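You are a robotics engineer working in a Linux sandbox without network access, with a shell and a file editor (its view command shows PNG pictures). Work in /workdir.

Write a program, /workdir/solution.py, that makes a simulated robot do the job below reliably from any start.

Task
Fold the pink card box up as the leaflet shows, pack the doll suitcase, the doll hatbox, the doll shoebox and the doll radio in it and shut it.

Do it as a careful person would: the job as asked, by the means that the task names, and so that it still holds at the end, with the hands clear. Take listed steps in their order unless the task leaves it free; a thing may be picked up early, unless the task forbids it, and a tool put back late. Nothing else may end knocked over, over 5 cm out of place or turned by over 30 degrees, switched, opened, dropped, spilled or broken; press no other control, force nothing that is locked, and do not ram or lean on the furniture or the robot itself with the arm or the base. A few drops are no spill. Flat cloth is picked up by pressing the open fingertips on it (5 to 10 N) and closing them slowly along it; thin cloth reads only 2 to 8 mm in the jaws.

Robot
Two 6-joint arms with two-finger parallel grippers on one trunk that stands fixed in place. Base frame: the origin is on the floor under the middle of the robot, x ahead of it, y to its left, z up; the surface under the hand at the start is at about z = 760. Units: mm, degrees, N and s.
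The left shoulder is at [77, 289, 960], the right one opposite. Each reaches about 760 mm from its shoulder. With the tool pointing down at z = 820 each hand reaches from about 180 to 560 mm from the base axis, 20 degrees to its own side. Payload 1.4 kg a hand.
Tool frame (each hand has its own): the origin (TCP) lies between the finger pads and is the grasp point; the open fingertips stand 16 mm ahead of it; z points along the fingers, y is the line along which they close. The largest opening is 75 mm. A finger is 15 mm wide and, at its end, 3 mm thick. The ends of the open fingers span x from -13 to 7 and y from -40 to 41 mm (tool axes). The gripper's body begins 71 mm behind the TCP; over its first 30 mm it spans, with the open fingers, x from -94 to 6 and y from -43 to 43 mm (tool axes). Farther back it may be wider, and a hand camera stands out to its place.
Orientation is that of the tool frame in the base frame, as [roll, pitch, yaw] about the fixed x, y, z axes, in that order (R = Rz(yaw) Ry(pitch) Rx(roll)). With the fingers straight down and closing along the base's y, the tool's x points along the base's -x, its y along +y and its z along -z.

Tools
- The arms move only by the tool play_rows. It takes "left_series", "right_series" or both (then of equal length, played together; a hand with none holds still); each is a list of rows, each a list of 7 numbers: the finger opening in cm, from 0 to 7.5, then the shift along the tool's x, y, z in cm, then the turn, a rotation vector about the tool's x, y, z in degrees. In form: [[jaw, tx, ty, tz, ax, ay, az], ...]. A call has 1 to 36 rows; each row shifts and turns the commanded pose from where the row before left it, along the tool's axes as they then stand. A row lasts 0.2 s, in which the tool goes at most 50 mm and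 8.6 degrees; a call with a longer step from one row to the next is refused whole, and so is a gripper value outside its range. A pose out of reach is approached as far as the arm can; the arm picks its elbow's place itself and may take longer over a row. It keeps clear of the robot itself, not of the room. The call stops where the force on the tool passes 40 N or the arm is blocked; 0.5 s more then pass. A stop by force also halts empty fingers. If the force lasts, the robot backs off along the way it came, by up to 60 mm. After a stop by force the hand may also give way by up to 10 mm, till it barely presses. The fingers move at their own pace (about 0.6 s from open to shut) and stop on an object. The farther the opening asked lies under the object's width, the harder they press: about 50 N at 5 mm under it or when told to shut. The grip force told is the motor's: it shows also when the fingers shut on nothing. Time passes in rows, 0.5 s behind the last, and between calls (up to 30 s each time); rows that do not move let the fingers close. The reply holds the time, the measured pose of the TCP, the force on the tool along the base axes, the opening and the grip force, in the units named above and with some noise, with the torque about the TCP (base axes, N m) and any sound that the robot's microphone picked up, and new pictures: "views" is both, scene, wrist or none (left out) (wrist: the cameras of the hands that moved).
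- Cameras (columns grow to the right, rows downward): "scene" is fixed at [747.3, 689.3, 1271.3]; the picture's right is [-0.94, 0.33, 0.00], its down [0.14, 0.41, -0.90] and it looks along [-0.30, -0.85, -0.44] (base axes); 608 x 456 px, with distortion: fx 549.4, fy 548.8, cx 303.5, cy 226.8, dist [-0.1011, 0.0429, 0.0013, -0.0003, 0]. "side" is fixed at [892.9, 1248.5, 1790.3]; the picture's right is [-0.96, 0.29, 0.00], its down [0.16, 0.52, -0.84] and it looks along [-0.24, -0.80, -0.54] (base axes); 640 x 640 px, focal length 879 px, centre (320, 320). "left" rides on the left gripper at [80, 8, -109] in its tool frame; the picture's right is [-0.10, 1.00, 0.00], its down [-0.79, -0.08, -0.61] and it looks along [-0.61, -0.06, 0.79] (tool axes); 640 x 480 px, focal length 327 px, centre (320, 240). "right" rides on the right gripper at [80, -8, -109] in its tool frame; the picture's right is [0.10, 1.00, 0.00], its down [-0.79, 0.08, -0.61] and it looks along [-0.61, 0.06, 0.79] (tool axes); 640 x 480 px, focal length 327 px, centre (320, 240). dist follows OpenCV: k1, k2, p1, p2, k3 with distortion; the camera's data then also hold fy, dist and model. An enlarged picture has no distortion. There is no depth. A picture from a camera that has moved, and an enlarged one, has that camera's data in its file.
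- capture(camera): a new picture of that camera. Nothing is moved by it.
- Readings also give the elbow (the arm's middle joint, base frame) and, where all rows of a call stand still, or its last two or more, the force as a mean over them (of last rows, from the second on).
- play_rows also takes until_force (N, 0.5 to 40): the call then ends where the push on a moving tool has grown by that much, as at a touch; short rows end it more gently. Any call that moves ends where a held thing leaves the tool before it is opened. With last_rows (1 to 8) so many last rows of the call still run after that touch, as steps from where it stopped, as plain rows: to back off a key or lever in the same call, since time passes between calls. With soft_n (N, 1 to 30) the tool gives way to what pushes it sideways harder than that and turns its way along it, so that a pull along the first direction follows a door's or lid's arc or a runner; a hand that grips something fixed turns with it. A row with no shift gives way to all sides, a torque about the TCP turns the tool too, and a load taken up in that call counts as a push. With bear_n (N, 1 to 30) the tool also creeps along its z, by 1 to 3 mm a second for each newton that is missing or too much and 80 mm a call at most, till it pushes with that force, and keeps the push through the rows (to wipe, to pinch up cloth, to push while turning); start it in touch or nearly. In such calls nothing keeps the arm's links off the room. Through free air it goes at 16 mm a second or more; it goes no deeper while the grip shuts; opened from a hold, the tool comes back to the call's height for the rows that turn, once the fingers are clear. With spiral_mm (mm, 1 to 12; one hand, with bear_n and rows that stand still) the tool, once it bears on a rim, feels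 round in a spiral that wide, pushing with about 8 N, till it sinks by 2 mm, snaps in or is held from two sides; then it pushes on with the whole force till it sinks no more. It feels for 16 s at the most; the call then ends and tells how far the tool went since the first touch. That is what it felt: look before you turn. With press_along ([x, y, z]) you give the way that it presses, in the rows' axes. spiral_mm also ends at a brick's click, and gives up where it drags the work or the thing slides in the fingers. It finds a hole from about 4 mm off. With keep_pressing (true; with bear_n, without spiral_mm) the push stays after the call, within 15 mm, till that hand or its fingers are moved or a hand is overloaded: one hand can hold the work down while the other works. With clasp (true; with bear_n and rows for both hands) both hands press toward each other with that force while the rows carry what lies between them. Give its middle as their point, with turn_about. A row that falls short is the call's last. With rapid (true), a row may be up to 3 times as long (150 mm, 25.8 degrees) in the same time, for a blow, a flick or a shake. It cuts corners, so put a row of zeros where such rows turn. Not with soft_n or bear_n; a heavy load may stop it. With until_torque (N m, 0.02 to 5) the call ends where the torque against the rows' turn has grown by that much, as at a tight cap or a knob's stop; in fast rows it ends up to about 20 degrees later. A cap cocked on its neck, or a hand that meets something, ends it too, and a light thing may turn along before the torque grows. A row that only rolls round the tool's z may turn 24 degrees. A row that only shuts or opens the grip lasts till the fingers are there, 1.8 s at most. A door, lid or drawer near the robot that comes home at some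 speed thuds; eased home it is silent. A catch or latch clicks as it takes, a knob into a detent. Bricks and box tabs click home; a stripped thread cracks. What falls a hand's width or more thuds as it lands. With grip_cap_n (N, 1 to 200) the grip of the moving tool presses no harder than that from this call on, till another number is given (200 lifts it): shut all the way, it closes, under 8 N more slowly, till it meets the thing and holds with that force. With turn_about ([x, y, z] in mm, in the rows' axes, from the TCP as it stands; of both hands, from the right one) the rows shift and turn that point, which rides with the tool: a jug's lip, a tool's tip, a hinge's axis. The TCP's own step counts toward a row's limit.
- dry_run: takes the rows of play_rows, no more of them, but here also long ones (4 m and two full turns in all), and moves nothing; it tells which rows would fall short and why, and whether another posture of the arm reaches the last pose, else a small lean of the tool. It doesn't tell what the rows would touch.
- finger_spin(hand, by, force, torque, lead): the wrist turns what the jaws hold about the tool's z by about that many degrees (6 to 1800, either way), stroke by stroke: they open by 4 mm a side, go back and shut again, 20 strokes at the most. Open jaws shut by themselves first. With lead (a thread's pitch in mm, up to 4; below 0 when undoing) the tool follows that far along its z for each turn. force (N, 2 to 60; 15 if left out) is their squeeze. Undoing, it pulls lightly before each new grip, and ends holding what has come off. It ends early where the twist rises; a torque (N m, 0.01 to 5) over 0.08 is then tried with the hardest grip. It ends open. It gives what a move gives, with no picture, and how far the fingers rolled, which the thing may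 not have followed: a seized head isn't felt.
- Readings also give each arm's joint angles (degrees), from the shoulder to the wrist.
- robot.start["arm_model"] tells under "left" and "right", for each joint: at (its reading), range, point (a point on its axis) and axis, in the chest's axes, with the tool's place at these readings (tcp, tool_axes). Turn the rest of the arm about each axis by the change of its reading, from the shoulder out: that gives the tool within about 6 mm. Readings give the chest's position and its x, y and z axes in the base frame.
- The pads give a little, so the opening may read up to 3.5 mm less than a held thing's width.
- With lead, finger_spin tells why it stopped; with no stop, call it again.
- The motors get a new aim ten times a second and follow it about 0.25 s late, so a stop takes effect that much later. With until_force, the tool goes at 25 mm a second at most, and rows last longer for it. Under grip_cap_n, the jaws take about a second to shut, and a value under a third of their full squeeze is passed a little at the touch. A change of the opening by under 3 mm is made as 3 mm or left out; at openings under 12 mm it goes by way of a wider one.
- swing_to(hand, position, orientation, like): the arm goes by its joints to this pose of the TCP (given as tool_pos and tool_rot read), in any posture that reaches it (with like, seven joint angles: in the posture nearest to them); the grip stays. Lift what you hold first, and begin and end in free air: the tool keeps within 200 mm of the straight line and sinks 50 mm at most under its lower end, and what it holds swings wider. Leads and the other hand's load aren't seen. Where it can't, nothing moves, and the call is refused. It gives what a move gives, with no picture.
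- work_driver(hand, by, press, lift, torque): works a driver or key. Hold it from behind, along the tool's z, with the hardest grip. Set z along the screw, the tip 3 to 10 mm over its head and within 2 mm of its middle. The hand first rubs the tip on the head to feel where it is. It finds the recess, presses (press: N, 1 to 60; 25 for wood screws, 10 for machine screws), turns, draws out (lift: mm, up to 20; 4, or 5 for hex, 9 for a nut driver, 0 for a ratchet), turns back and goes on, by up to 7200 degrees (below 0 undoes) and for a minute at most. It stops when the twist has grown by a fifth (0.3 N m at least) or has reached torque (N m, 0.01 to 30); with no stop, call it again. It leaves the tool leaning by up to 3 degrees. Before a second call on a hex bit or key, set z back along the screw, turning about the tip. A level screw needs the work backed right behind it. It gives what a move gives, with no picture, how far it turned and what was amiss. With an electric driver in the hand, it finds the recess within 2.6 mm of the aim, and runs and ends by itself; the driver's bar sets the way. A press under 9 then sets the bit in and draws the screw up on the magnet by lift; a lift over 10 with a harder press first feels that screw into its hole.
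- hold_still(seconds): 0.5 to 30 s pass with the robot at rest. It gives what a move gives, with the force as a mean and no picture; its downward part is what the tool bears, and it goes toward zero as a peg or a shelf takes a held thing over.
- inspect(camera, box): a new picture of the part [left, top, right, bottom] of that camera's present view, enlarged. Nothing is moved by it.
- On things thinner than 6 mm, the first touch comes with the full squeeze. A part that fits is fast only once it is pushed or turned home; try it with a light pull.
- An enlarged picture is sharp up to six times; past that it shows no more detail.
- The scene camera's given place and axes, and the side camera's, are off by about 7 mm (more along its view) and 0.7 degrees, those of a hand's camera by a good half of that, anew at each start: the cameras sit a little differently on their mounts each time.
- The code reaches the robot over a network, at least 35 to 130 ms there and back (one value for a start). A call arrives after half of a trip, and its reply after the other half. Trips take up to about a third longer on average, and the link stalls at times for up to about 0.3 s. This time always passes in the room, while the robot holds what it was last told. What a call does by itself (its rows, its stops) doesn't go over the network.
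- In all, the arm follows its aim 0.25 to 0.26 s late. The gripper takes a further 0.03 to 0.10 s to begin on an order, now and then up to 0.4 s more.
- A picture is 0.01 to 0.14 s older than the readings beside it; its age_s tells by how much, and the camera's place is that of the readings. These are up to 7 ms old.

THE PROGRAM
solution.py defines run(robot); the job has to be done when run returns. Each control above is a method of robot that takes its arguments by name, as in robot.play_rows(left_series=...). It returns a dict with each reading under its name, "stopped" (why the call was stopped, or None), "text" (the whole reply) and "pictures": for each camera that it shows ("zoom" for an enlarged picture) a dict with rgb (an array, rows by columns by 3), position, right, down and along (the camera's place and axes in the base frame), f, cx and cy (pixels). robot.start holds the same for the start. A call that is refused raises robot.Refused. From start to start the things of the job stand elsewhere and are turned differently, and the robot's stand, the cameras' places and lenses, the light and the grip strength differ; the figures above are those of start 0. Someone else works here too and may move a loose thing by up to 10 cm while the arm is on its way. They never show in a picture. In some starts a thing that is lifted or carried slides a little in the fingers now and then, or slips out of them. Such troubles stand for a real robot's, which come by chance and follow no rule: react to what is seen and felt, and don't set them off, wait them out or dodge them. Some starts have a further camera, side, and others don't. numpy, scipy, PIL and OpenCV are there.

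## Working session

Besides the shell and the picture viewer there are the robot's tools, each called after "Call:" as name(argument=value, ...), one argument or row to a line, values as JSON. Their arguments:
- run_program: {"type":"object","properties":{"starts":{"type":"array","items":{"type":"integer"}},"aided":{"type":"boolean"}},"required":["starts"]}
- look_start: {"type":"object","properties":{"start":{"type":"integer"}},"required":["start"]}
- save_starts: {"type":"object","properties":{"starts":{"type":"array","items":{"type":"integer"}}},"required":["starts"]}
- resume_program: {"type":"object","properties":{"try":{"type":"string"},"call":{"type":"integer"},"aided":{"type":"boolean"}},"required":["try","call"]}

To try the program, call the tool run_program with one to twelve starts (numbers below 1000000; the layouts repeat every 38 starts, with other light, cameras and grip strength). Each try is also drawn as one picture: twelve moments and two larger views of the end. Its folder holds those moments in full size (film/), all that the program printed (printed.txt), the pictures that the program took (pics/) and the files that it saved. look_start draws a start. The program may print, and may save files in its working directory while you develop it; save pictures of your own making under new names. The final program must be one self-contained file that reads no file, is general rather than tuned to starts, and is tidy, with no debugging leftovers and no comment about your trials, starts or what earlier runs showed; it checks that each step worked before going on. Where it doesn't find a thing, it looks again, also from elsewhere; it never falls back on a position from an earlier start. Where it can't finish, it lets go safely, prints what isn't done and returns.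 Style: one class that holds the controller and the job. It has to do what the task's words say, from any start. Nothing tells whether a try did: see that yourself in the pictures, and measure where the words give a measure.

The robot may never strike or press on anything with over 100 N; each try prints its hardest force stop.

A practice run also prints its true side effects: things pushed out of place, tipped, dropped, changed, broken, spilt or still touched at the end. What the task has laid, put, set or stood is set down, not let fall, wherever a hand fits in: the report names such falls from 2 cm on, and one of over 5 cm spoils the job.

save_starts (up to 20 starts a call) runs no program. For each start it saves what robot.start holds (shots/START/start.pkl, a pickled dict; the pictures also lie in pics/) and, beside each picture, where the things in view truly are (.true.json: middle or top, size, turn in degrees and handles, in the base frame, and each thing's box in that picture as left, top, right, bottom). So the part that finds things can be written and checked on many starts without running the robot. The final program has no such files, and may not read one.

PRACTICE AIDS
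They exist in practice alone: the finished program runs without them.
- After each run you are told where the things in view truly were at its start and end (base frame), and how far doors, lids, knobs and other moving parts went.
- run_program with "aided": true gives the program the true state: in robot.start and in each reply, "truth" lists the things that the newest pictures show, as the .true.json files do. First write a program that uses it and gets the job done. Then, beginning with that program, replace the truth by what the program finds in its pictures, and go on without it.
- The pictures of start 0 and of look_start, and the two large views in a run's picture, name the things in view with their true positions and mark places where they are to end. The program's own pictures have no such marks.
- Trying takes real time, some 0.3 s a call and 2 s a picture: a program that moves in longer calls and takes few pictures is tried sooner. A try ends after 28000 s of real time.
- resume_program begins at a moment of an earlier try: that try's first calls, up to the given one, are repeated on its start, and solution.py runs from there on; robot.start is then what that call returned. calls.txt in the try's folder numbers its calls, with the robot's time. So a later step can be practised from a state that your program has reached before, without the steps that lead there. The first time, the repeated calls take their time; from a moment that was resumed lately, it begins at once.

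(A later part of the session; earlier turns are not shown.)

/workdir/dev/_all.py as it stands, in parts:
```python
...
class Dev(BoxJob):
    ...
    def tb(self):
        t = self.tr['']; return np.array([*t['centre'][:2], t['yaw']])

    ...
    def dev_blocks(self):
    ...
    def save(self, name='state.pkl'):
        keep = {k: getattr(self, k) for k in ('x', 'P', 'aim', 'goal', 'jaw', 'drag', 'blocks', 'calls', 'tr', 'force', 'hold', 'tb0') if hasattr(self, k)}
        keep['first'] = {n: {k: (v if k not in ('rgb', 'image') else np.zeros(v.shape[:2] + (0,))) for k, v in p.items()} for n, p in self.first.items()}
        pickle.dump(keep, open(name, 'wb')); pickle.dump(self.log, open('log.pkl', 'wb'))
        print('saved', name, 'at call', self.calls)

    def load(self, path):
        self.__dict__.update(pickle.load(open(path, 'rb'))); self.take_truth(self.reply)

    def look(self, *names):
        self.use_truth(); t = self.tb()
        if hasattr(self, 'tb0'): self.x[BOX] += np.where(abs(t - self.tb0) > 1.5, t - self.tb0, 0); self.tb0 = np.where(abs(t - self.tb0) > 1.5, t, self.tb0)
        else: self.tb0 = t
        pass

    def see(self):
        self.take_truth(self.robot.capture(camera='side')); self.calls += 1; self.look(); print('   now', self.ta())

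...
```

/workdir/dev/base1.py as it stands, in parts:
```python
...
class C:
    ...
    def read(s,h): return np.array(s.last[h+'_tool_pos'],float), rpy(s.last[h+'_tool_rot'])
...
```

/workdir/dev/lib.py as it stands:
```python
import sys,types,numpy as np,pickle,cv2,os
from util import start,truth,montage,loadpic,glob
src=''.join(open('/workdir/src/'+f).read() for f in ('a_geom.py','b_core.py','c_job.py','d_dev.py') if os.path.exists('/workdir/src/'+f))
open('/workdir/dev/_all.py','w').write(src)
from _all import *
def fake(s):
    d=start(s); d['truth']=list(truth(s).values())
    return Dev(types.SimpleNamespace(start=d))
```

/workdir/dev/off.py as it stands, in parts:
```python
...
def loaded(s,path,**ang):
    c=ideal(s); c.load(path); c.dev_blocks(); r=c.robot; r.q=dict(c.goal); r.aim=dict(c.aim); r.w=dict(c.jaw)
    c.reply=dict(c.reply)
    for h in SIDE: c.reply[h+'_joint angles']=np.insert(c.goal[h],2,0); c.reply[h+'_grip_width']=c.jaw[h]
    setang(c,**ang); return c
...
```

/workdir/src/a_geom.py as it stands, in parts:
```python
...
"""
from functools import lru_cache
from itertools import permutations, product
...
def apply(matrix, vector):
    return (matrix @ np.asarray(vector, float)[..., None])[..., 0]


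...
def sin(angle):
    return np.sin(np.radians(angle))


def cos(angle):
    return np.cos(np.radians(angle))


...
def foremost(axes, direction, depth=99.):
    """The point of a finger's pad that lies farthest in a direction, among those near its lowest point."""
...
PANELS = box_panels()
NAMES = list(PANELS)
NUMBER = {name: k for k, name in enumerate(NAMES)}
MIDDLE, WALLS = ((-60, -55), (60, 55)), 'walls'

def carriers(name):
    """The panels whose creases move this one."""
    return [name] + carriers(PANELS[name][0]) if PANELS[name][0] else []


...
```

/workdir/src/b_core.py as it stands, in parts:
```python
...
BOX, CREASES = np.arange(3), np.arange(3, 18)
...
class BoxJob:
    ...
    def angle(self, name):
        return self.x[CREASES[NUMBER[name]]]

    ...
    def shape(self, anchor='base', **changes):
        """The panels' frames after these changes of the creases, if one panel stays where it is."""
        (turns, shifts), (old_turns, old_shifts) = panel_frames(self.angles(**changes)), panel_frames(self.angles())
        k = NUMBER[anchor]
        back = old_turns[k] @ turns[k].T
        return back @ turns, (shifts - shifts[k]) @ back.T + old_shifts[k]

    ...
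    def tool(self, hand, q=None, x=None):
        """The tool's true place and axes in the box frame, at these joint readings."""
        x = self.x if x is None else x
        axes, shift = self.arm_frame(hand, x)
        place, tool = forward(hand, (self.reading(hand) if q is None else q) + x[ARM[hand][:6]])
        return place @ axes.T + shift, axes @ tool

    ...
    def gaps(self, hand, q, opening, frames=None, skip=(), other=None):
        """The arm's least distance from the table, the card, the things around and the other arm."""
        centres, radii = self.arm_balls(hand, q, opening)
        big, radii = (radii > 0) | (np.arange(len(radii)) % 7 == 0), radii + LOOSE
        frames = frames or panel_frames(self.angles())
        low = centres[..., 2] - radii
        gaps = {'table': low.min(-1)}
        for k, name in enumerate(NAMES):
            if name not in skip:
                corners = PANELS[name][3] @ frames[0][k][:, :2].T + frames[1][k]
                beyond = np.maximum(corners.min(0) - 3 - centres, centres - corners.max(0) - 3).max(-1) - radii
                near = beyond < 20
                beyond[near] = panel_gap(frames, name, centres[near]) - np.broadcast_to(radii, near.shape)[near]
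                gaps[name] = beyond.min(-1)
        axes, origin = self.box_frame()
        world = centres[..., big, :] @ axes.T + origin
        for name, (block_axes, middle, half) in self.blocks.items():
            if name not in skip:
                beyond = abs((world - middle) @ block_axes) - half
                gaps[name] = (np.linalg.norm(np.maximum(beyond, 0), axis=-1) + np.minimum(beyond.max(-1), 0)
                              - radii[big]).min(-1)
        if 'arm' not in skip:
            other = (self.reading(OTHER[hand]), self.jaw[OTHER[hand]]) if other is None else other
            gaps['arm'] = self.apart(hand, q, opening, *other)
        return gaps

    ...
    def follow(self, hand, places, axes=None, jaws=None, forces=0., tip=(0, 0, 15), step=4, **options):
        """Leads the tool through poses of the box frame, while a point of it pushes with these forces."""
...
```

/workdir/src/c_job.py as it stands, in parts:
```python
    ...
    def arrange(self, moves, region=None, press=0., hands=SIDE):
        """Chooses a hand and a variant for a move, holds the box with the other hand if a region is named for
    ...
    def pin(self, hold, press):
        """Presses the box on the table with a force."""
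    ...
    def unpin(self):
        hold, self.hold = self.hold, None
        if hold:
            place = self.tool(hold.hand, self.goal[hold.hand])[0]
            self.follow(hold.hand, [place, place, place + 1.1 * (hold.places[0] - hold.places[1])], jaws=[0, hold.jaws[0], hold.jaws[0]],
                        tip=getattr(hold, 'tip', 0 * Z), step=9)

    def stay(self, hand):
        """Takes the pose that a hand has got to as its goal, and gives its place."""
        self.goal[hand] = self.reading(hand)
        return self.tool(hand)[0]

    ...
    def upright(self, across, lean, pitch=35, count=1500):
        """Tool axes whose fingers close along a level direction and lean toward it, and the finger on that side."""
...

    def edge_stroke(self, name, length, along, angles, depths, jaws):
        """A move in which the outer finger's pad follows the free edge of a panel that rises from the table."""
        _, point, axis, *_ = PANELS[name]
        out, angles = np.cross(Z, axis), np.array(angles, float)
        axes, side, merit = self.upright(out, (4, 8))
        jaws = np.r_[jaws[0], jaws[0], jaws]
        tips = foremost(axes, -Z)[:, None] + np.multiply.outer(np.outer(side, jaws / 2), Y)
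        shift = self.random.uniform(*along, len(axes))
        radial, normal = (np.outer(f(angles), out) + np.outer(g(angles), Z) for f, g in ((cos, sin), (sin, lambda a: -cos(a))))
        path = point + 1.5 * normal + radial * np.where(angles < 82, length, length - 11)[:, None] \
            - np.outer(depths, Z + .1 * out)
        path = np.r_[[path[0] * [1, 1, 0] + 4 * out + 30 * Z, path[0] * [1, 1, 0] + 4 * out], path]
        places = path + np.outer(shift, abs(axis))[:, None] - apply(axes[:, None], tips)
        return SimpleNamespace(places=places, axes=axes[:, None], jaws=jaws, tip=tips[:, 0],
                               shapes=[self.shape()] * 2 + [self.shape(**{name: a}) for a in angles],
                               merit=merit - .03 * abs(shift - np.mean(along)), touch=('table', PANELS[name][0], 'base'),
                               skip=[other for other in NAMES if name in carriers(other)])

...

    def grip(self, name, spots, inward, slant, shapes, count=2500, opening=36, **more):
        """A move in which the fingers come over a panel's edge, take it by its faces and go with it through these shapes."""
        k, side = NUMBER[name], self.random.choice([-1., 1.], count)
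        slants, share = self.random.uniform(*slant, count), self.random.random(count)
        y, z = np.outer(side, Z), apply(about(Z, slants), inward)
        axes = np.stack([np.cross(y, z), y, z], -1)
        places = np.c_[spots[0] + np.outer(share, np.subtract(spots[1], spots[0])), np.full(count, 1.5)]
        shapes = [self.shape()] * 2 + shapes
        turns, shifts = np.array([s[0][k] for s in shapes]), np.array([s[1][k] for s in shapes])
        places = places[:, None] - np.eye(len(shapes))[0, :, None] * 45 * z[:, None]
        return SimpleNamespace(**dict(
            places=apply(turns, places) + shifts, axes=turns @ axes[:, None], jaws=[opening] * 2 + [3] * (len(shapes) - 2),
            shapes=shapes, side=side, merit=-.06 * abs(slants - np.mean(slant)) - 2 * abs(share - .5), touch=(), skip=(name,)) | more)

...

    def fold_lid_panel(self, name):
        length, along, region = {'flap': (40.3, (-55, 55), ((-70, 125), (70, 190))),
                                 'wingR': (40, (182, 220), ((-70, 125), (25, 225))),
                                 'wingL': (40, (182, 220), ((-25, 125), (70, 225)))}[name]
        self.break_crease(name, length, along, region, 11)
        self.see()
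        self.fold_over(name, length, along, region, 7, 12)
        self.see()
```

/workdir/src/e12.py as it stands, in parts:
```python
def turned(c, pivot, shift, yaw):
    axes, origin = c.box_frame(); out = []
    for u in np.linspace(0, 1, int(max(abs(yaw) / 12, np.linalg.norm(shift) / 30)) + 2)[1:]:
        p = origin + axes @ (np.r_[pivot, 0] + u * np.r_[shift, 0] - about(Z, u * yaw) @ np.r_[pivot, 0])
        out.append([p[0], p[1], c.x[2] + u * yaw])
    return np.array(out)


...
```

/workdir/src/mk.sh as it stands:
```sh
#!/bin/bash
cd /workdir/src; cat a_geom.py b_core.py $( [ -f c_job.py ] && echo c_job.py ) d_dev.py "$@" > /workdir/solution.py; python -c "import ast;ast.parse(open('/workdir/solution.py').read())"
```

```bash
cd /workdir
python - <<'EOF'
s=open('/workdir/src/c_job.py').read()
a=s.index('    def edge_stroke(self'); b=s.index('    def grip(self')
new='''    def edge_stroke(self, name, length, along):
        """A move in which the outer finger's pad leads a panel's free edge from the table up and over."""
        _, point, axis, *_ = PANELS[name]
        out, angles = np.cross(Z, axis), np.r_[0, 0, np.linspace(np.clip(self.angle(name), 8, 60), 78, 6), 90, 105, 120, 135, 150, 176]
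        axes, side, merit = self.upright(out, (4, 8))
        jaws = np.interp(angles, [45, 90], [60, 30])
        tips = foremost(axes, -Z)[:, None] + np.multiply.outer(np.outer(side, jaws / 2), Y)
        shift = self.random.uniform(*along, len(axes))
        radial, normal = (np.outer(f(angles), out) + np.outer(g(angles), Z) for f, g in ((cos, sin), (sin, lambda a: -cos(a))))
        path = point + 1.5 * normal + radial * np.where(angles < 82, length, length - 11)[:, None] \\
            - np.outer(np.where(angles < 82, np.minimum(length * sin(angles), 7 + angles / 10), 0), Z + .1 * out)
        path[:2] += [5 * out + 30 * Z, 5 * out]
        return SimpleNamespace(places=path + np.outer(shift, abs(axis))[:, None] - apply(axes[:, None], tips), axes=axes[:, None],
                               jaws=jaws, tip=tips[:, 0], shapes=[self.shape()] * 2 + [self.shape(**{name: a}) for a in angles[2:]],
                               merit=merit - .03 * abs(shift - np.mean(along)), touch=('table', PANELS[name][0], 'base'),
                               skip=[other for other in NAMES if name in carriers(other)], angles=angles[2:], out=out, length=length)

    def break_crease(self, hand, move, force):
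        """Lifts a panel that lies flat by the friction of a fingertip on its edge, so that it stays ajar."""
        angles, out = np.array([7, 14, 22, 30, 40, 50]), move.out
        self.follow(hand, move.places[1] - 1.5 * Z, move.axes[1], tip=move.tip)
        self.follow(hand, self.stay(hand), forces=-force * out - 2 * Z, tip=move.tip)
        arc = move.length * (np.outer(cos(angles) - 1, out) + np.outer(sin(angles), Z))
        inward = force * np.interp(angles, [14, 30, 50], [1, .72, .48])
        upward = (TORQUE * np.minimum(angles / 14, 1) / move.length - inward * sin(angles)) / cos(angles)
        self.follow(hand, self.stay(hand) + arc, forces=np.outer(upward, Z) - np.outer(inward, out), tip=move.tip, step=1.6)
        lifted = (self.tool(hand, self.goal[hand])[0] - self.tool(hand)[0]) @ out < 25
        self.follow(hand, [self.stay(hand) + 8 * Z, move.places[0] + 10 * Z + 4 * out], tip=move.tip, step=8)
        return lifted

    def fold_flat(self, name, length, along, region, press, effort=1.):
        """Pushes a panel up from the table and over, presses it nearly flat, and lets it come back."""
        force = effort * TORQUE / length
        hand, move = self.arrange(self.edge_stroke(name, length, along), region, force * np.cross(Z, PANELS[name][2]) - 27 * Z)
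        if self.angle(name) < 8:
            print(self.break_crease(hand, move, 3 * force))
        self.pin(self.hold, -22 * Z)
        self.follow(hand, move.places[1] - Z, move.axes[1], tip=move.tip, step=6)
        forces = np.outer(np.interp(move.angles, [15, 45, 80, 135, 176], [-2.1 * force, -1.8 * force, -1.1 * force, -force, -.2 * press]), move.out) + \\
            np.outer(np.interp(move.angles, [0, 15, 40, 90, 135, 176], [0, .45 * force, .4 * force, 0, -1.3 * force, -press]), Z)
        self.follow(hand, move.places[2:], jaws=move.jaws[2:], forces=forces, tip=move.tip, step=3)
        self.follow(hand, [*move.places[:7:-1], move.places[8] + 14 * move.out, move.places[8] + 14 * move.out + 30 * Z], tip=move.tip, step=7)

'''
s=s[:a]+new+s[b:]
a=s.index('    def fold_lid_panel(self')
s=s[:a]+'''    def fold_lid_panel(self, name):
        length, along, region = {'flap': (40.3, (-40, 40), ((-45, 125), (45, 190))),
                                 'wingR': (40, (182, 220), ((-70, 150), (25, 225))),
                                 'wingL': (40, (182, 220), ((-25, 150), (70, 225)))}[name]
        self.fold_flat(name, length, along, region, 9)
        self.see()
'''
open('/workdir/src/c_job.py','w').write(s)
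s=open('/workdir/src/a_geom.py').read()
s=s.replace("MIDDLE, WALLS =","TORQUE = 190.0  # N mm that it takes to fold a long crease\nMIDDLE, WALLS =")
open('/workdir/src/a_geom.py','w').write(s)
s=open('/workdir/src/b_core.py').read()
s=s.replace("""                beyond = np.maximum(corners.min(0) - 3 - centres, centres - corners.max(0) - 3).max(-1) - radii
""","""                middle, half = (corners.max(0) + corners.min(0)) / 2, np.ptp(corners, axis=0) / 2 + 3
                beyond = reduce(np.maximum, [abs(columns[i] - np.float32(middle[i])) - np.float32(half[i]) for i in range(3)]) - radii
""")
s=s.replace("""        gaps = {'table': low.min(-1)}
""","""        gaps, columns, radii = {'table': low.min(-1)}, np.float32(np.moveaxis(centres, -1, 0), order='C'), np.float32(radii)
""".replace("np.float32(np.moveaxis(centres, -1, 0), order='C')","np.moveaxis(centres, -1, 0).astype(np.float32, 'C')"))
open('/workdir/src/b_core.py','w').write(s)
s=open('/workdir/src/a_geom.py').read()
s=s.replace("import lru_cache","import lru_cache, reduce")
open('/workdir/src/a_geom.py','w').write(s)
EOF
cat > src/e13.py <<'EOF'


def run(robot):
    c = Dev(robot); c.load('/workdir/runs/048_start25/turned.pkl'); c.dev_blocks(); c.look()
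    c.x[BOX] = c.tb() + [-.6, 2.5, 0]
    for name in ('wingL', 'wingR', 'flap'):
        c.fold_lid_panel(name); c.save(name + '.pkl')
    c.unpin(); c.see(); c.save()
EOF
cd src; ./mk.sh e13.py; cd ../dev; cat > t40.py <<'EOF'
from off import *
import cProfile,pstats
c=loaded(25,'/workdir/runs/048_start25/turned.pkl'); c.see=lambda:None
def f(): c.fold_lid_panel('wingL')
cProfile.run('f()','/tmp/p'); pstats.Stats('/tmp/p').sort_stats('tottime').print_stats(6)
EOF
OPENBLAS_NUM_THREADS=1 python t40.py | cut -c1-150 | grep -v "^$"
```

```text
   arranged right q [ 19.   22.9 129.4  26.5  84.3  58.5] lean 5 at [-108.5  207.7   18.2] hold (array([ 22. , 212. ,  17.9]), 26) 1s
True
Thu Dec 31 22:33:54 2026    /tmp/p
         314582 function calls (314540 primitive calls) in 1.061 seconds
   Ordered by: internal time
   List reduced from 332 to 6 due to restriction <6>
   ncalls  tottime  percall  cumtime  percall filename:lineno(function)
     9698    0.258    0.000    0.258    0.000 {method 'reduce' of 'numpy.ufunc' objects}
       60    0.197    0.003    0.687    0.011 /workdir/dev/_all.py:601(gaps)
      422    0.123    0.000    0.241    0.001 /workdir/dev/_all.py:426(arm_balls)
      181    0.045    0.000    0.172    0.001 /workdir/dev/_all.py:628(apart)
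     3976    0.043    0.000    0.047    0.000 /workdir/dev/_all.py:18(turn)
      607    0.033    0.000    0.078    0.000 /workdir/dev/_all.py:84(chain)
```

Call:
resume_program(
  try="048_start25",
  call=183,
  aided=true,
)

```text
start 25: the program ran to its end; ended at 649 s after 42 calls; force stops 0; side effects: none; picture: runs/050_start25/film.png
truly, at the start (base frame, mm): pink card box middle [397.0, -119.0, 761.0], turned -125.0 degrees; doll suitcase middle [655.0, 205.0, 773.0], turned 163.0 degrees; pink card box inside top [399.0, -120.0, 763.0], turned -125.0 degrees; doll hatbox middle [569.0, 235.0, 773.0], turned 159.0 degrees; doll shoebox middle [624.0, 125.0, 773.0], turned 152.0 degrees; doll radio middle [539.0, 158.0, 772.0], turned 165.0 degrees; pink card box inner wall middle [275.0, -32.0, 761.0], turned to 0.0 degrees (shut 90.0, open 0.0); pink card box wall top middle [297.0, -48.0, 761.0], turned to -0.0 degrees (shut 90.0, open 0.0); pink card box front wall middle [319.0, -64.0, 761.0], turned to -0.0 degrees (shut 90.0, open 0.0); pink card box right front ear middle [248.0, -161.0, 761.0], turned to -0.0 degrees (shut 90.0, open 0.0); pink card box right side middle [328.0, -217.0, 761.0], turned to 0.0 degrees (shut 90.0, open 0.0); pink card box left front ear middle [387.0, 36.0, 761.0], turned to -0.0 degrees (shut 90.0, open 0.0); pink card box left side middle [467.0, -20.0, 761.0], turned to 0.0 degrees (shut 90.0, open 0.0); pink card box back wall middle [476.0, -174.0, 761.0], turned to -0.0 degrees (shut 90.0, open 0.0); pink card box right back ear middle [406.0, -272.0, 761.0], turned to 0.0 degrees (shut 90.0, open 0.0); small white tray middle [597.0, 180.0, 765.0], turned 159.0 degrees
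truly, at the end (base frame, mm): pink card box middle [531.0, -218.0, 762.0], turned 49.0 degrees; doll suitcase middle [655.0, 205.0, 773.0], turned 163.0 degrees; pink card box inside top [530.0, -217.0, 763.0], turned 49.0 degrees; doll hatbox middle [569.0, 235.0, 773.0], turned 159.0 degrees; doll shoebox middle [624.0, 125.0, 773.0], turned 152.0 degrees; doll radio middle [539.0, 158.0, 772.0], turned 165.0 degrees; pink card box lid flap middle [342.0, -54.0, 781.0], turned to 94.2 degrees (shut 90.0, open 0.0); pink card box back wall middle [459.0, -156.0, 762.0], turned to -0.0 degrees (shut 90.0, open 0.0); pink card box lid middle [391.0, -96.0, 762.0], turned to 0.0 degrees (shut 90.0, open 0.0); pink card box left back ear middle [436.0, -227.0, 785.0], turned to 93.8 degrees (shut 90.0, open 0.0); pink card box right back ear middle [526.0, -122.0, 785.0], turned to 92.7 degrees (shut 90.0, open 0.0); pink card box left lid wing middle [329.0, -163.0, 780.0], turned to 93.3 degrees (shut 90.0, open 0.0); pink card box right lid wing middle [448.0, -26.0, 780.0], turned to 94.9 degrees (shut 90.0, open 0.0); pink card box left side middle [469.0, -291.0, 786.0], turned to 91.6 degrees (shut 90.0, open 0.0); pink card box right side middle [595.0, -146.0, 786.0], turned to 90.1 degrees (shut 90.0, open 0.0); pink card box inner wall middle [580.0, -261.0, 786.0], turned to 90.2 degrees (shut 90.0, open 0.0)
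truly, parts that move: pink card box inner wall turns from 90 (shut) to 0 (open) degrees: 0 at the start, 0 to 90.2 on the way, 90.2 at the end; pink card box wall top turns from 90 (shut) to 0 (open) degrees: -0 at the start, -0 to 89 on the way, 89 at the end; pink card box front wall turns from 90 (shut) to 0 (open) degrees: -0 at the start, -0 to 89.4 on the way, 89.4 at the end; pink card box right front ear turns from 90 (shut) to 0 (open) degrees: -0 at the start, -0 to -0 on the way, -0 at the end; pink card box right side turns from 90 (shut) to 0 (open) degrees: 0 at the start, 0 to 90.1 on the way, 90.1 at the end; pink card box left front ear turns from 90 (shut) to 0 (open) degrees: -0 at the start, -0 to -0 on the way, -0 at the end; pink card box left side turns from 90 (shut) to 0 (open) degrees: 0 at the start, 0 to 91.6 on the way, 91.6 at the end; pink card box back wall turns from 90 (shut) to 0 (open) degrees: -0 at the start, -0 to -0 on the way, -0 at the end
r break_crease tip [-128.1  203.6    1.5] err [11.6  0.   0.7] F [-12.7   1.    1.6] w 61.4   t=527/23
190 r break_crease tip [-60.1 190.3  47.9] err [ 53.7 -13.3  15.8] F [-1.1 -0.2  0.8] w 59.9 wingL=8  t=533/35
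191 r break_crease tip [-138.6  204.    33.8] err [-2.9  1.2  0.2] F [ 1.8  0.1 -0.6] w 59.9   t=536/40
False
193 r fold_flat tip [-138.5  204.6    0.7] err [-1.5  1.4  1.7] F [-1.6  0.2  2.1] w 60.1   t=539/45
194 r fold_flat tip [-75.5 203.2   5.5] err [ 2.6 -0.1  1.8] F [-3.9 -0.7  9.3] w 30.6 wingL=172  t=547/60
195 r fold_flat tip [-124.9  204.    58.3] err [-2.4  0.7 -0.9] F [-0.5  0.3 -1.6] w 30.4 wingL=93  t=552/68
   now 
saved wingL.pkl at call 196
   arranged left q [35.7 64.5 50.5 57.  81.4 -4. ] lean 10 at [108.5 199.9  18.8] hold (array([-40.9, 201.9,  19. ]), 25) 20s
201 l break_crease tip [136.5 202.    0.5] err [-0.5 -2.2  2. ] F [0.  0.3 0.4] w 60.5   t=571/93
202 l break_crease tip [123.  203.3  -0.7] err [-13.5   1.3  -1.2] F [12.8  5.8  0.5] w 61.7   t=572/96
203 l break_crease tip [ 59.6 208.6  23.8] err [-49.2   5.3  -6.2] F [-0.6  2.9 -1.2] w 60.5 wingR=4  t=578/106
204 l break_crease tip [139.1 203.4  36.2] err [ 1.5 -0.6  0.6] F [-1.3  6.3 -0.7] w 60.5   t=581/111
False
206 l fold_flat tip [138.2 204.8  -0.6] err [1.2 0.6 0.4] F [ 0.2 -3.7  0.3] w 60.5   t=584/117
207 l fold_flat tip [ 74.4 204.4   2.4] err [-3.7  0.2 -1.3] F [ 2.1 -1.1 11. ] w 30.1 wingR=172  t=592/130
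208 l fold_flat tip [122.3 203.9  57.3] err [-0.1 -0.3 -1.9] F [-0.6  2.9 -0.5] w 30.1 wingR=95  t=597/138
   now 
saved wingR.pkl at call 209
   arranged left q [44.5 41.  96.6 37.1 87.  94. ] lean 5 at [  5.9 270.   18.1] hold (array([ -2. , 134.5,  19. ]), 30) 23s
215 l break_crease tip [ 11.9 297.5  -0.3] err [ 1.  -1.   1.2] F [1.7 0.7 4.2] w 59.9   t=620/166
216 l break_crease tip [ 13.6 285.3   0.6] err [  1.7 -12.1   0.9] F [ 0.3 16.1  0.4] w 61.4   t=622/169
217 l break_crease tip [ 13.5 216.8  43. ] err [ -0.1 -54.2  11.5] F [-0.2 -2.5 -0.5] w 60.1 flap=8  t=628/179
218 l break_crease tip [  9.9 298.6  30.4] err [ 0.2  0.9 -3.4] F [ 0.4 -0.9 -0.5] w 60.1   t=631/183
False
220 l fold_flat tip [ 11.8 297.1  -0.7] err [ 1.  -1.4  0.3] F [0.3 3.5 0.6] w 60.1   t=634/188
221 l fold_flat tip [ 13.2 232.2   3.3] err [ 2.3 -6.8 -0.4] F [-0.2  4.3  9. ] w 30.6 flap=172  t=641/203
222 l fold_flat tip [ 12.  283.4  56.4] err [ 1.1 -0.2 -3.1] F [-0.4  0.3 -0.3] w 30.4 flap=94  t=646/211
   now 
saved flap.pkl at call 223
   now 
saved state.pkl at call 225
```

```bash
cd /workdir; ls; wc -l src/*.py; cat src/mk.sh
```

```text
dev
m1.png
m2.png
pics
runs
shots
solution.py
src
start0
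  330 src/a_geom.py
  449 src/b_core.py
  345 src/c_job.py
  129 src/d_dev.py
   15 src/e1.py
   10 src/e10.py
    6 src/e11.py
   16 src/e12.py
    8 src/e13.py
   43 src/e2.py
   28 src/e3.py
   30 src/e4.py
   16 src/e5.py
   16 src/e6.py
   13 src/e7.py
   15 src/e8.py
    6 src/e9.py
 1475 total
#!/bin/bash
cd /workdir/src; cat a_geom.py b_core.py $( [ -f c_job.py ] && echo c_job.py ) d_dev.py "$@" > /workdir/solution.py; python -c "import ast;ast.parse(open('/workdir/solution.py').read())"
```

```bash
cd /workdir/src; cat a_geom.py
```

```text
"""Folds the pink card box, packs the four doll things in it and shuts it.

Lengths are in mm, angles in degrees. The box frame has its origin on the table under the middle of the
box's bottom, x to the box's right, y toward its lid and z up.
"""
from functools import lru_cache, reduce
from itertools import permutations, product
from types import SimpleNamespace

import cv2
import numpy as np
from scipy.spatial.transform import Rotation

TABLE = 760.0
X, Y, Z = np.eye(3)


def turn(vector):
    """Rotation matrices of rotation vectors."""
    vector = np.asarray(vector, float)
    return Rotation.from_rotvec(vector.reshape(-1, 3), degrees=True).as_matrix().reshape(vector.shape + (3,))


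def about(axis, angle):
    return turn(np.multiply.outer(np.asarray(angle, float), axis))


def turn_of(matrix):
    return Rotation.from_matrix(matrix).as_rotvec(degrees=True)


def apply(matrix, vector):
    return (matrix @ np.asarray(vector, float)[..., None])[..., 0]


def unit(vector):
    return vector / np.maximum(np.linalg.norm(vector, axis=-1, keepdims=True), 1e-9)


def sin(angle):
    return np.sin(np.radians(angle))


def cos(angle):
    return np.cos(np.radians(angle))


def atan2(y, x):
    return np.degrees(np.arctan2(y, x))


def acos(value):
    return np.degrees(np.arccos(np.clip(value, -1, 1)))


def varied(move, **changes):
    return SimpleNamespace(**vars(move) | changes)


def variant(move, number):
    """One of a move's variants."""
    return varied(move, **{name: value[number] for name, value in vars(move).items()
                           if isinstance(value, np.ndarray) and len(value) == len(move.merit)})


# ---------------------------------------------------------------- the arms

SIDE = {'left': 1, 'right': -1}
OTHER = {'left': 'right', 'right': 'left'}
LIMITS = np.array([[-148, 173], [-88, 118], [2, 175], [-88, 88], [2, 178], [-118, 118.]])
FLANGE = np.array([[0, 0, 1], [0, 1, 0], [-1, 0, 0.]])
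DOWN = np.diag([-1., 1, -1])
UPPER, FORE, WRIST, HAND = 264.0, 252.24, 74.0, np.array([44, 0, 166.3])
FORE_BEND, TIP = 13.76, np.array([.75, 0, 15.5])
STIFFNESS = np.array([80, 80, 80, 10, 10, 10.])
MOUNT = {hand: (np.array([[-.0976 * s, .9952, 0], [-.787, -.0772 * s, -.6122], [-.6093, -.0597 * s, .7907]]).T,
                np.array([80, 7.8 * s, -109.4])) for hand, s in SIDE.items()}


def arm_foot(hand):
    return np.array([60, 300. * SIDE[hand], 960])


def chain(hand, q):
    """The tool's place and axes, and a point on and the direction of each joint's axis."""
    q, s = np.asarray(q, float), SIDE[hand]
    plane = about(Z, -s * q[..., 0])
    out, across = plane[..., 0], plane[..., 1]
    slope = q[..., 1] + q[..., 2] - 90
    pitch = slope + q[..., 3]
    points = [arm_foot(hand) + 0 * out]
    for length, dip in ((20, 0 * slope), (UPPER, q[..., 1] - 90), (FORE, slope - FORE_BEND), (WRIST, pitch)):
        points.append(points[-1] + length * (cos(dip)[..., None] * out - sin(dip)[..., None] * Z))
    wrist = plane @ about(Y, pitch)
    axes = wrist @ about(Z, s * (q[..., 4] - 90)) @ about(X, -s * q[..., 5]) @ FLANGE
    directions = [-s * plane[..., 2], across, across, across, s * wrist[..., 2], -s * axes[..., 2]]
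    return points[-1] + axes @ HAND, axes, np.stack(points + points[-1:], -2), np.stack(directions, -2)


def forward(hand, q):
    return chain(hand, q)[:2]


def inverse(hand, place, axes):
    """Joint angles for tool poses, and how far they stay inside the arm's reach and limits."""
    s = SIDE[hand]
    wrist = place - axes @ HAND - arm_foot(hand)
    bearing = atan2(wrist[..., 1], wrist[..., 0])
    local = about(Z, -bearing) @ axes
    yaw, pitch = 90 - acos(local[..., 1, 2]), atan2(-local[..., 2, 2], local[..., 0, 2])
    r = np.hypot(wrist[..., 0], wrist[..., 1]) - 20 - WRIST * cos(pitch)
    z = wrist[..., 2] + WRIST * sin(pitch)
    span = np.hypot(r, z)
    elbow = 180 + FORE_BEND - acos((UPPER ** 2 + FORE ** 2 - span ** 2) / (2 * UPPER * FORE))
    shoulder = 90 - atan2(z, r) - acos((UPPER ** 2 + span ** 2 - FORE ** 2) / (2 * UPPER * span))
    rest = np.swapaxes(about(Y, pitch) @ about(Z, yaw) @ FLANGE, -1, -2) @ local
    q = np.stack([-s * bearing, shoulder, elbow, pitch - shoulder - elbow + 90, 90 + s * yaw,
                  -s * atan2(rest[..., 1, 0], rest[..., 0, 0])], -1)
    room = np.minimum(q - LIMITS[:, 0], LIMITS[:, 1] - q).min(-1)
    return q, np.minimum(room, UPPER + FORE - span)


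def jacobian(hand, q, point):
    """Metres that a point of the tool goes for a radian of each joint."""
    _, _, points, directions = chain(hand, q)
    return np.cross(directions, point - points) / 1000


def finger_points(side, opening):
    """Corners of slices through one finger, in the tool frame."""
    slices = ((15.5, -5, 2.2), (8, -13, 3.6), (0, -22, 5), (-13, -39, 7), (-26, -58, 12), (-45, -95, 20), (-65, -95, 23))
    return np.array([[[x, side * (opening / 2 + y), z] for x, y in ((6.5, 0), (6.5, thick), (back, thick), (back, 0))]
                     for z, back, thick in slices])


def finger_tip(side, opening):
    return TIP + np.multiply.outer(side * opening / 2, Y)


@lru_cache(64)
def hand_balls(opening):
    """Balls [x, y, z, radius] that outline the hand, in the tool frame."""
    balls = []
    for side in (1, -1):
        slices = finger_points(side, opening)
        for upper, lower in zip(slices[:-1], slices[1:]):
            for u in (0, .5):
                a, b, c, d = upper + u * (lower - upper)
                count = int((a[0] - d[0]) / 9) + 2
                balls += [[*p, 0] for p in np.r_[np.linspace(a, d, count), np.linspace(b, c, count)]]
    balls += [[x, y, -80, 15] for x in np.linspace(-82, -8, 5) for y in np.linspace(-30, 30, 4)]
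    balls += [[-44, 0, z, 33] for z in (-110, -135, -166)]
    balls += [[x, 0, -124, 14] for x in (0, 20, 40, 60)] + [[90, 0, -117, 27]]
    return np.array(balls)


def link_balls(points, directions, side):
    """Balls that outline the wrist with its motor, the forearm and the upper arm."""
    shares = [(3, 0, 42), (3, .5, 38), (3, 1, 38)] + [(k, u, 44) for k in (1, 2) for u in (.4, .6, .8)] + \
             [(2, 0, 52), (2, .2, 50)]
    centres = [points[..., k, :] * (1 - u) + points[..., k + 1, :] * u for k, u, _ in shares]
    centres += [points[..., 4, :] + side * out * directions[..., 4, :] for out in (45, 70)]
    return np.stack(centres, -2), np.array([radius for _, _, radius in shares] + [38, 38.])


def foremost(axes, direction, depth=99.):
    """The point of a finger's pad that lies farthest in a direction, among those near its lowest point."""
    x, z = [6.5, 6.5, -5, -13, -22, -39], [-20, 15.5, 15.5, 8, 0, -13]
    share = np.linspace(0, 5, 61)
    outline = np.c_[np.interp(share, range(6), x), 0 * share, np.interp(share, range(6), z)]
    placed = outline @ np.swapaxes(axes, -1, -2)
    near = placed[..., 2] <= placed[..., 2].min(-1, keepdims=True) + depth
    return outline[np.where(near, placed @ direction, -np.inf).argmax(-1)]


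# How far each ball of an arm may be off when the fingertips are where they should be.
LOOSE = np.r_[np.clip(.06 * (15.5 - hand_balls(0)[:, 2]), 0, 8), [8] * 13]


# ---------------------------------------------------------------- the box

def box_panels():
    """name: parent, a point on the crease, its direction, the outline (anticlockwise), its cut edges."""
    def mirror(outline):
        return [(-x, y) for x, y in outline][::-1]

    def both(half):
        return half + mirror(half)

    panels = {
        'base': (None, (0, 0), (1, 0), both([(96.5, -71.5), (96.5, 71.5)]), []),
        'front': ('base', (0, -71.5), (-1, 0), both([(98, -119.5), (98, -71.5)]), [0, 2]),
        'top': ('front', (0, -119.5), (-1, 0), both([(93.5, -126.4), (93.5, -119.5)]), []),
        'inner': ('top', (0, -126.4), (-1, 0), both([(90.4, -172.9), (93.5, -126.4)]), [0, 2]),
        'back': ('base', (0, 71.5), (1, 0), both([(96.3, 71.5), (96.3, 119.5)]), [0, 2]),
        'lid': ('back', (0, 119.5), (1, 0), both([(92, 119.5), (92, 253.2)]), []),
        'flap': ('lid', (0, 253.2), (1, 0), both([(87, 253.2), (75.3, 293.5)]), [0, 1, 2])}
    for tag, s in (('R', 1), ('L', -1)):
        for name, parent, point, axis, outline, cuts in (
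                ('side', 'base', (96.5, 0), (0, -1), [(96.5, -68.3), (144.6, -68.3), (144.6, 68.3), (96.5, 68.3)], [1]),
                ('ear', 'side' + tag, (0, -68.3), (-1, 0),
                 [(99.6, -68.3), (99.6, -128.3), (132.8, -128.3), (142.9, -108), (142.9, -68.3)], [0, 1, 2, 3]),
                ('rear', 'side' + tag, (0, 68.3), (1, 0),
                 [(99.6, 68.3), (142.9, 68.3), (142.9, 104), (132.8, 124), (99.6, 124)], [1, 2, 3, 4]),
                ('wing', 'lid', (92, 0), (0, -1),
                 [(92, 125), (99, 126), (107, 131), (115.5, 141), (124, 153), (132, 170), (132, 231.4), (92, 247)],
                 [1, 2, 3, 4, 5, 6])):
            if s < 0:
                outline, cuts = mirror(outline), [(len(outline) - 2 - i) % len(outline) for i in cuts]
            panels[name + tag] = (parent, (s * point[0], point[1]), (axis[0], s * axis[1]), outline, cuts)
    return {name: (parent, np.array([*point, 1.5]), np.array([*axis, 0.]), np.array(outline, float), cuts)
            for name, (parent, point, axis, outline, cuts) in panels.items()}


PANELS = box_panels()
NAMES = list(PANELS)
NUMBER = {name: k for k, name in enumerate(NAMES)}
TORQUE = 190.0  # N mm that it takes to fold a long crease
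MIDDLE, WALLS = ((-60, -55), (60, 55)), 'walls'


def carriers(name):
    """The panels whose creases move this one."""
    return [name] + carriers(PANELS[name][0]) if PANELS[name][0] else []


CARRIED = np.array([[other in carriers(name) for other in NAMES] for name in NAMES])


def panel_frames(angles):
    """Turn and shift that take each panel from the flat blank to its place in the box frame."""
    turns = turn(np.array([panel[2] for panel in PANELS.values()]) * np.asarray(angles)[:, None])
    axes, shifts = [np.eye(3)], [np.zeros(3)]
    for k, (parent, point, *_) in list(enumerate(PANELS.values()))[1:]:
        axes.append(axes[NUMBER[parent]] @ turns[k])
        shifts.append(axes[NUMBER[parent]] @ (point - turns[k] @ point) + shifts[NUMBER[parent]])
    return np.array(axes), np.array(shifts)


def edge_samples(step=4):
    """Rows [panel, x, y, outward x, outward y] along the blank's cut edges."""
    rows = []
    for k, (name, (_, _, _, outline, cuts)) in enumerate(PANELS.items()):
        edges = [(outline[i], outline[(i + 1) % len(outline)]) for i in cuts]
        if name == 'base':
            for x0, x1 in ((34.5, 71.1), (-71.1, -34.5)):
                edges += [((x0, -62.8), (x1, -62.8)), ((x1, -67.5), (x0, -67.5))]
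        if name == 'inner':
            edges += [((x0, y), (x1, y)) for x0, x1, y in ((-90.4, -71, -172.9), (-68, -38, -175.7), (-35, 35, -172.9),
                                                           (38, 68, -175.7), (71, 90.4, -172.9))]
        for a, b in np.array(edges, float).reshape(-1, 2, 2):
            count, along = max(1, int(np.linalg.norm(b - a) / step)), unit(b - a)
            rows += [[k, *(a + (b - a) * (i + .5) / count), along[1], -along[0]] for i in range(count)]
    return np.array(rows)


EDGES = edge_samples()


def outside(name, flat):
    """How far points of the flat blank lie outside a panel's outline (below zero: inside)."""
    outline = PANELS[name][3]
    along = unit(np.roll(outline, -1, 0) - outline)
    normals = np.c_[along[:, 1], -along[:, 0]]
    return (flat[..., :2] @ normals.T - (outline * normals).sum(1)).max(-1)


def panel_gap(frames, name, points):
    """Distance of points of the box frame from a panel."""
    k = NUMBER[name]
    flat = (points - frames[1][k]) @ frames[0][k]
    beside, above = outside(name, flat), abs(flat[..., 2] - 1.5) - 1.5
    return np.hypot(np.maximum(beside, 0), np.maximum(above, 0)) + np.minimum(np.maximum(beside, above), 0)


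def card_between(frames, eye, points, own, upto=.995):
    """Whether the ray from the eye to each point meets a panel other than its own."""
    met = np.zeros(len(points), bool)
    for k, name in enumerate(NAMES):
        start = (eye - frames[1][k]) @ frames[0][k]
        ray = (points - eye) @ frames[0][k]
        share = (1.5 - start[2]) / np.where(abs(ray[:, 2]) < 1e-9, 1e-9, ray[:, 2])
        met |= (outside(name, start + share[:, None] * ray) < 0) & (share > 0) & (share < upto) & (own != k)
    return met


# ---------------------------------------------------------------- pictures

def project(picture, points):
    """Pixels of points given in the camera's axes."""
    x, y = (points[..., i] / np.maximum(points[..., 2], 1) for i in (0, 1))
    if picture.get('dist') is not None:
        k1, k2, p1, p2, k3 = picture['dist']
        r2 = np.minimum(x * x + y * y, 1.5)
        gain = 1 + k1 * r2 + k2 * r2 ** 2 + k3 * r2 ** 3
        x, y = x * gain + 2 * p1 * x * y + p2 * (r2 + 2 * x * x), y * gain + p1 * (r2 + 2 * y * y) + 2 * p2 * x * y
    return np.stack([picture['f'] * x + picture['cx'], picture.get('fy', picture['f']) * y + picture['cy']], -1)


def told_camera(picture):
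    u, _, v = np.linalg.svd(np.array([picture['right'], picture['down'], picture['along']], float).T)
    return u @ v, np.array(picture['position'], float)


def sample(image, pixels):
    pixels = pixels.astype(np.float32)
    return cv2.remap(image, pixels[..., 0], pixels[..., 1], cv2.INTER_LINEAR, borderMode=cv2.BORDER_REPLICATE)


def fingertip(picture, guess, reach=30):
    """The pixel of a dark finger's apex near a guess, or None."""
    zoom, (x0, y0) = 4, (guess - reach).astype(int)
    grey = picture['rgb'][y0:y0 + int(2.4 * reach), x0:x0 + 2 * reach].max(2).astype(np.float32)
    grey = cv2.GaussianBlur(cv2.resize(grey, None, fx=zoom, fy=zoom, interpolation=cv2.INTER_CUBIC), (0, 0), 2)
    level = (np.percentile(grey, 2) + np.percentile(grey, 60)) / 2
    for _ in range(2):
        dark = cv2.morphologyEx((grey < level).astype(np.uint8), cv2.MORPH_OPEN, np.ones((9, 9), np.uint8))
        _, labels, stats, _ = cv2.connectedComponentsWithStats(dark)
        rooted = [k for k in np.unique(labels[-1]) if k]
        if not rooted:
            return None
        rows, columns = np.nonzero(labels == max(rooted, key=lambda k: stats[k, 4]))
        top = rows.min()
        if not 3 * zoom <= top < len(grey) - 6 * zoom:
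            return None
        middle = columns[rows < top + 3 * zoom].mean()
        j = int(middle)
        level = (grey[top + 3 * zoom:top + 5 * zoom, j].mean()
                 + np.median(grey[max(0, top - 5 * zoom):top - 2 * zoom, max(0, j - 8):j + 8])) / 2
    return np.array([x0 + (middle + .5) / zoom - .5, y0 + top / zoom - .5])
```

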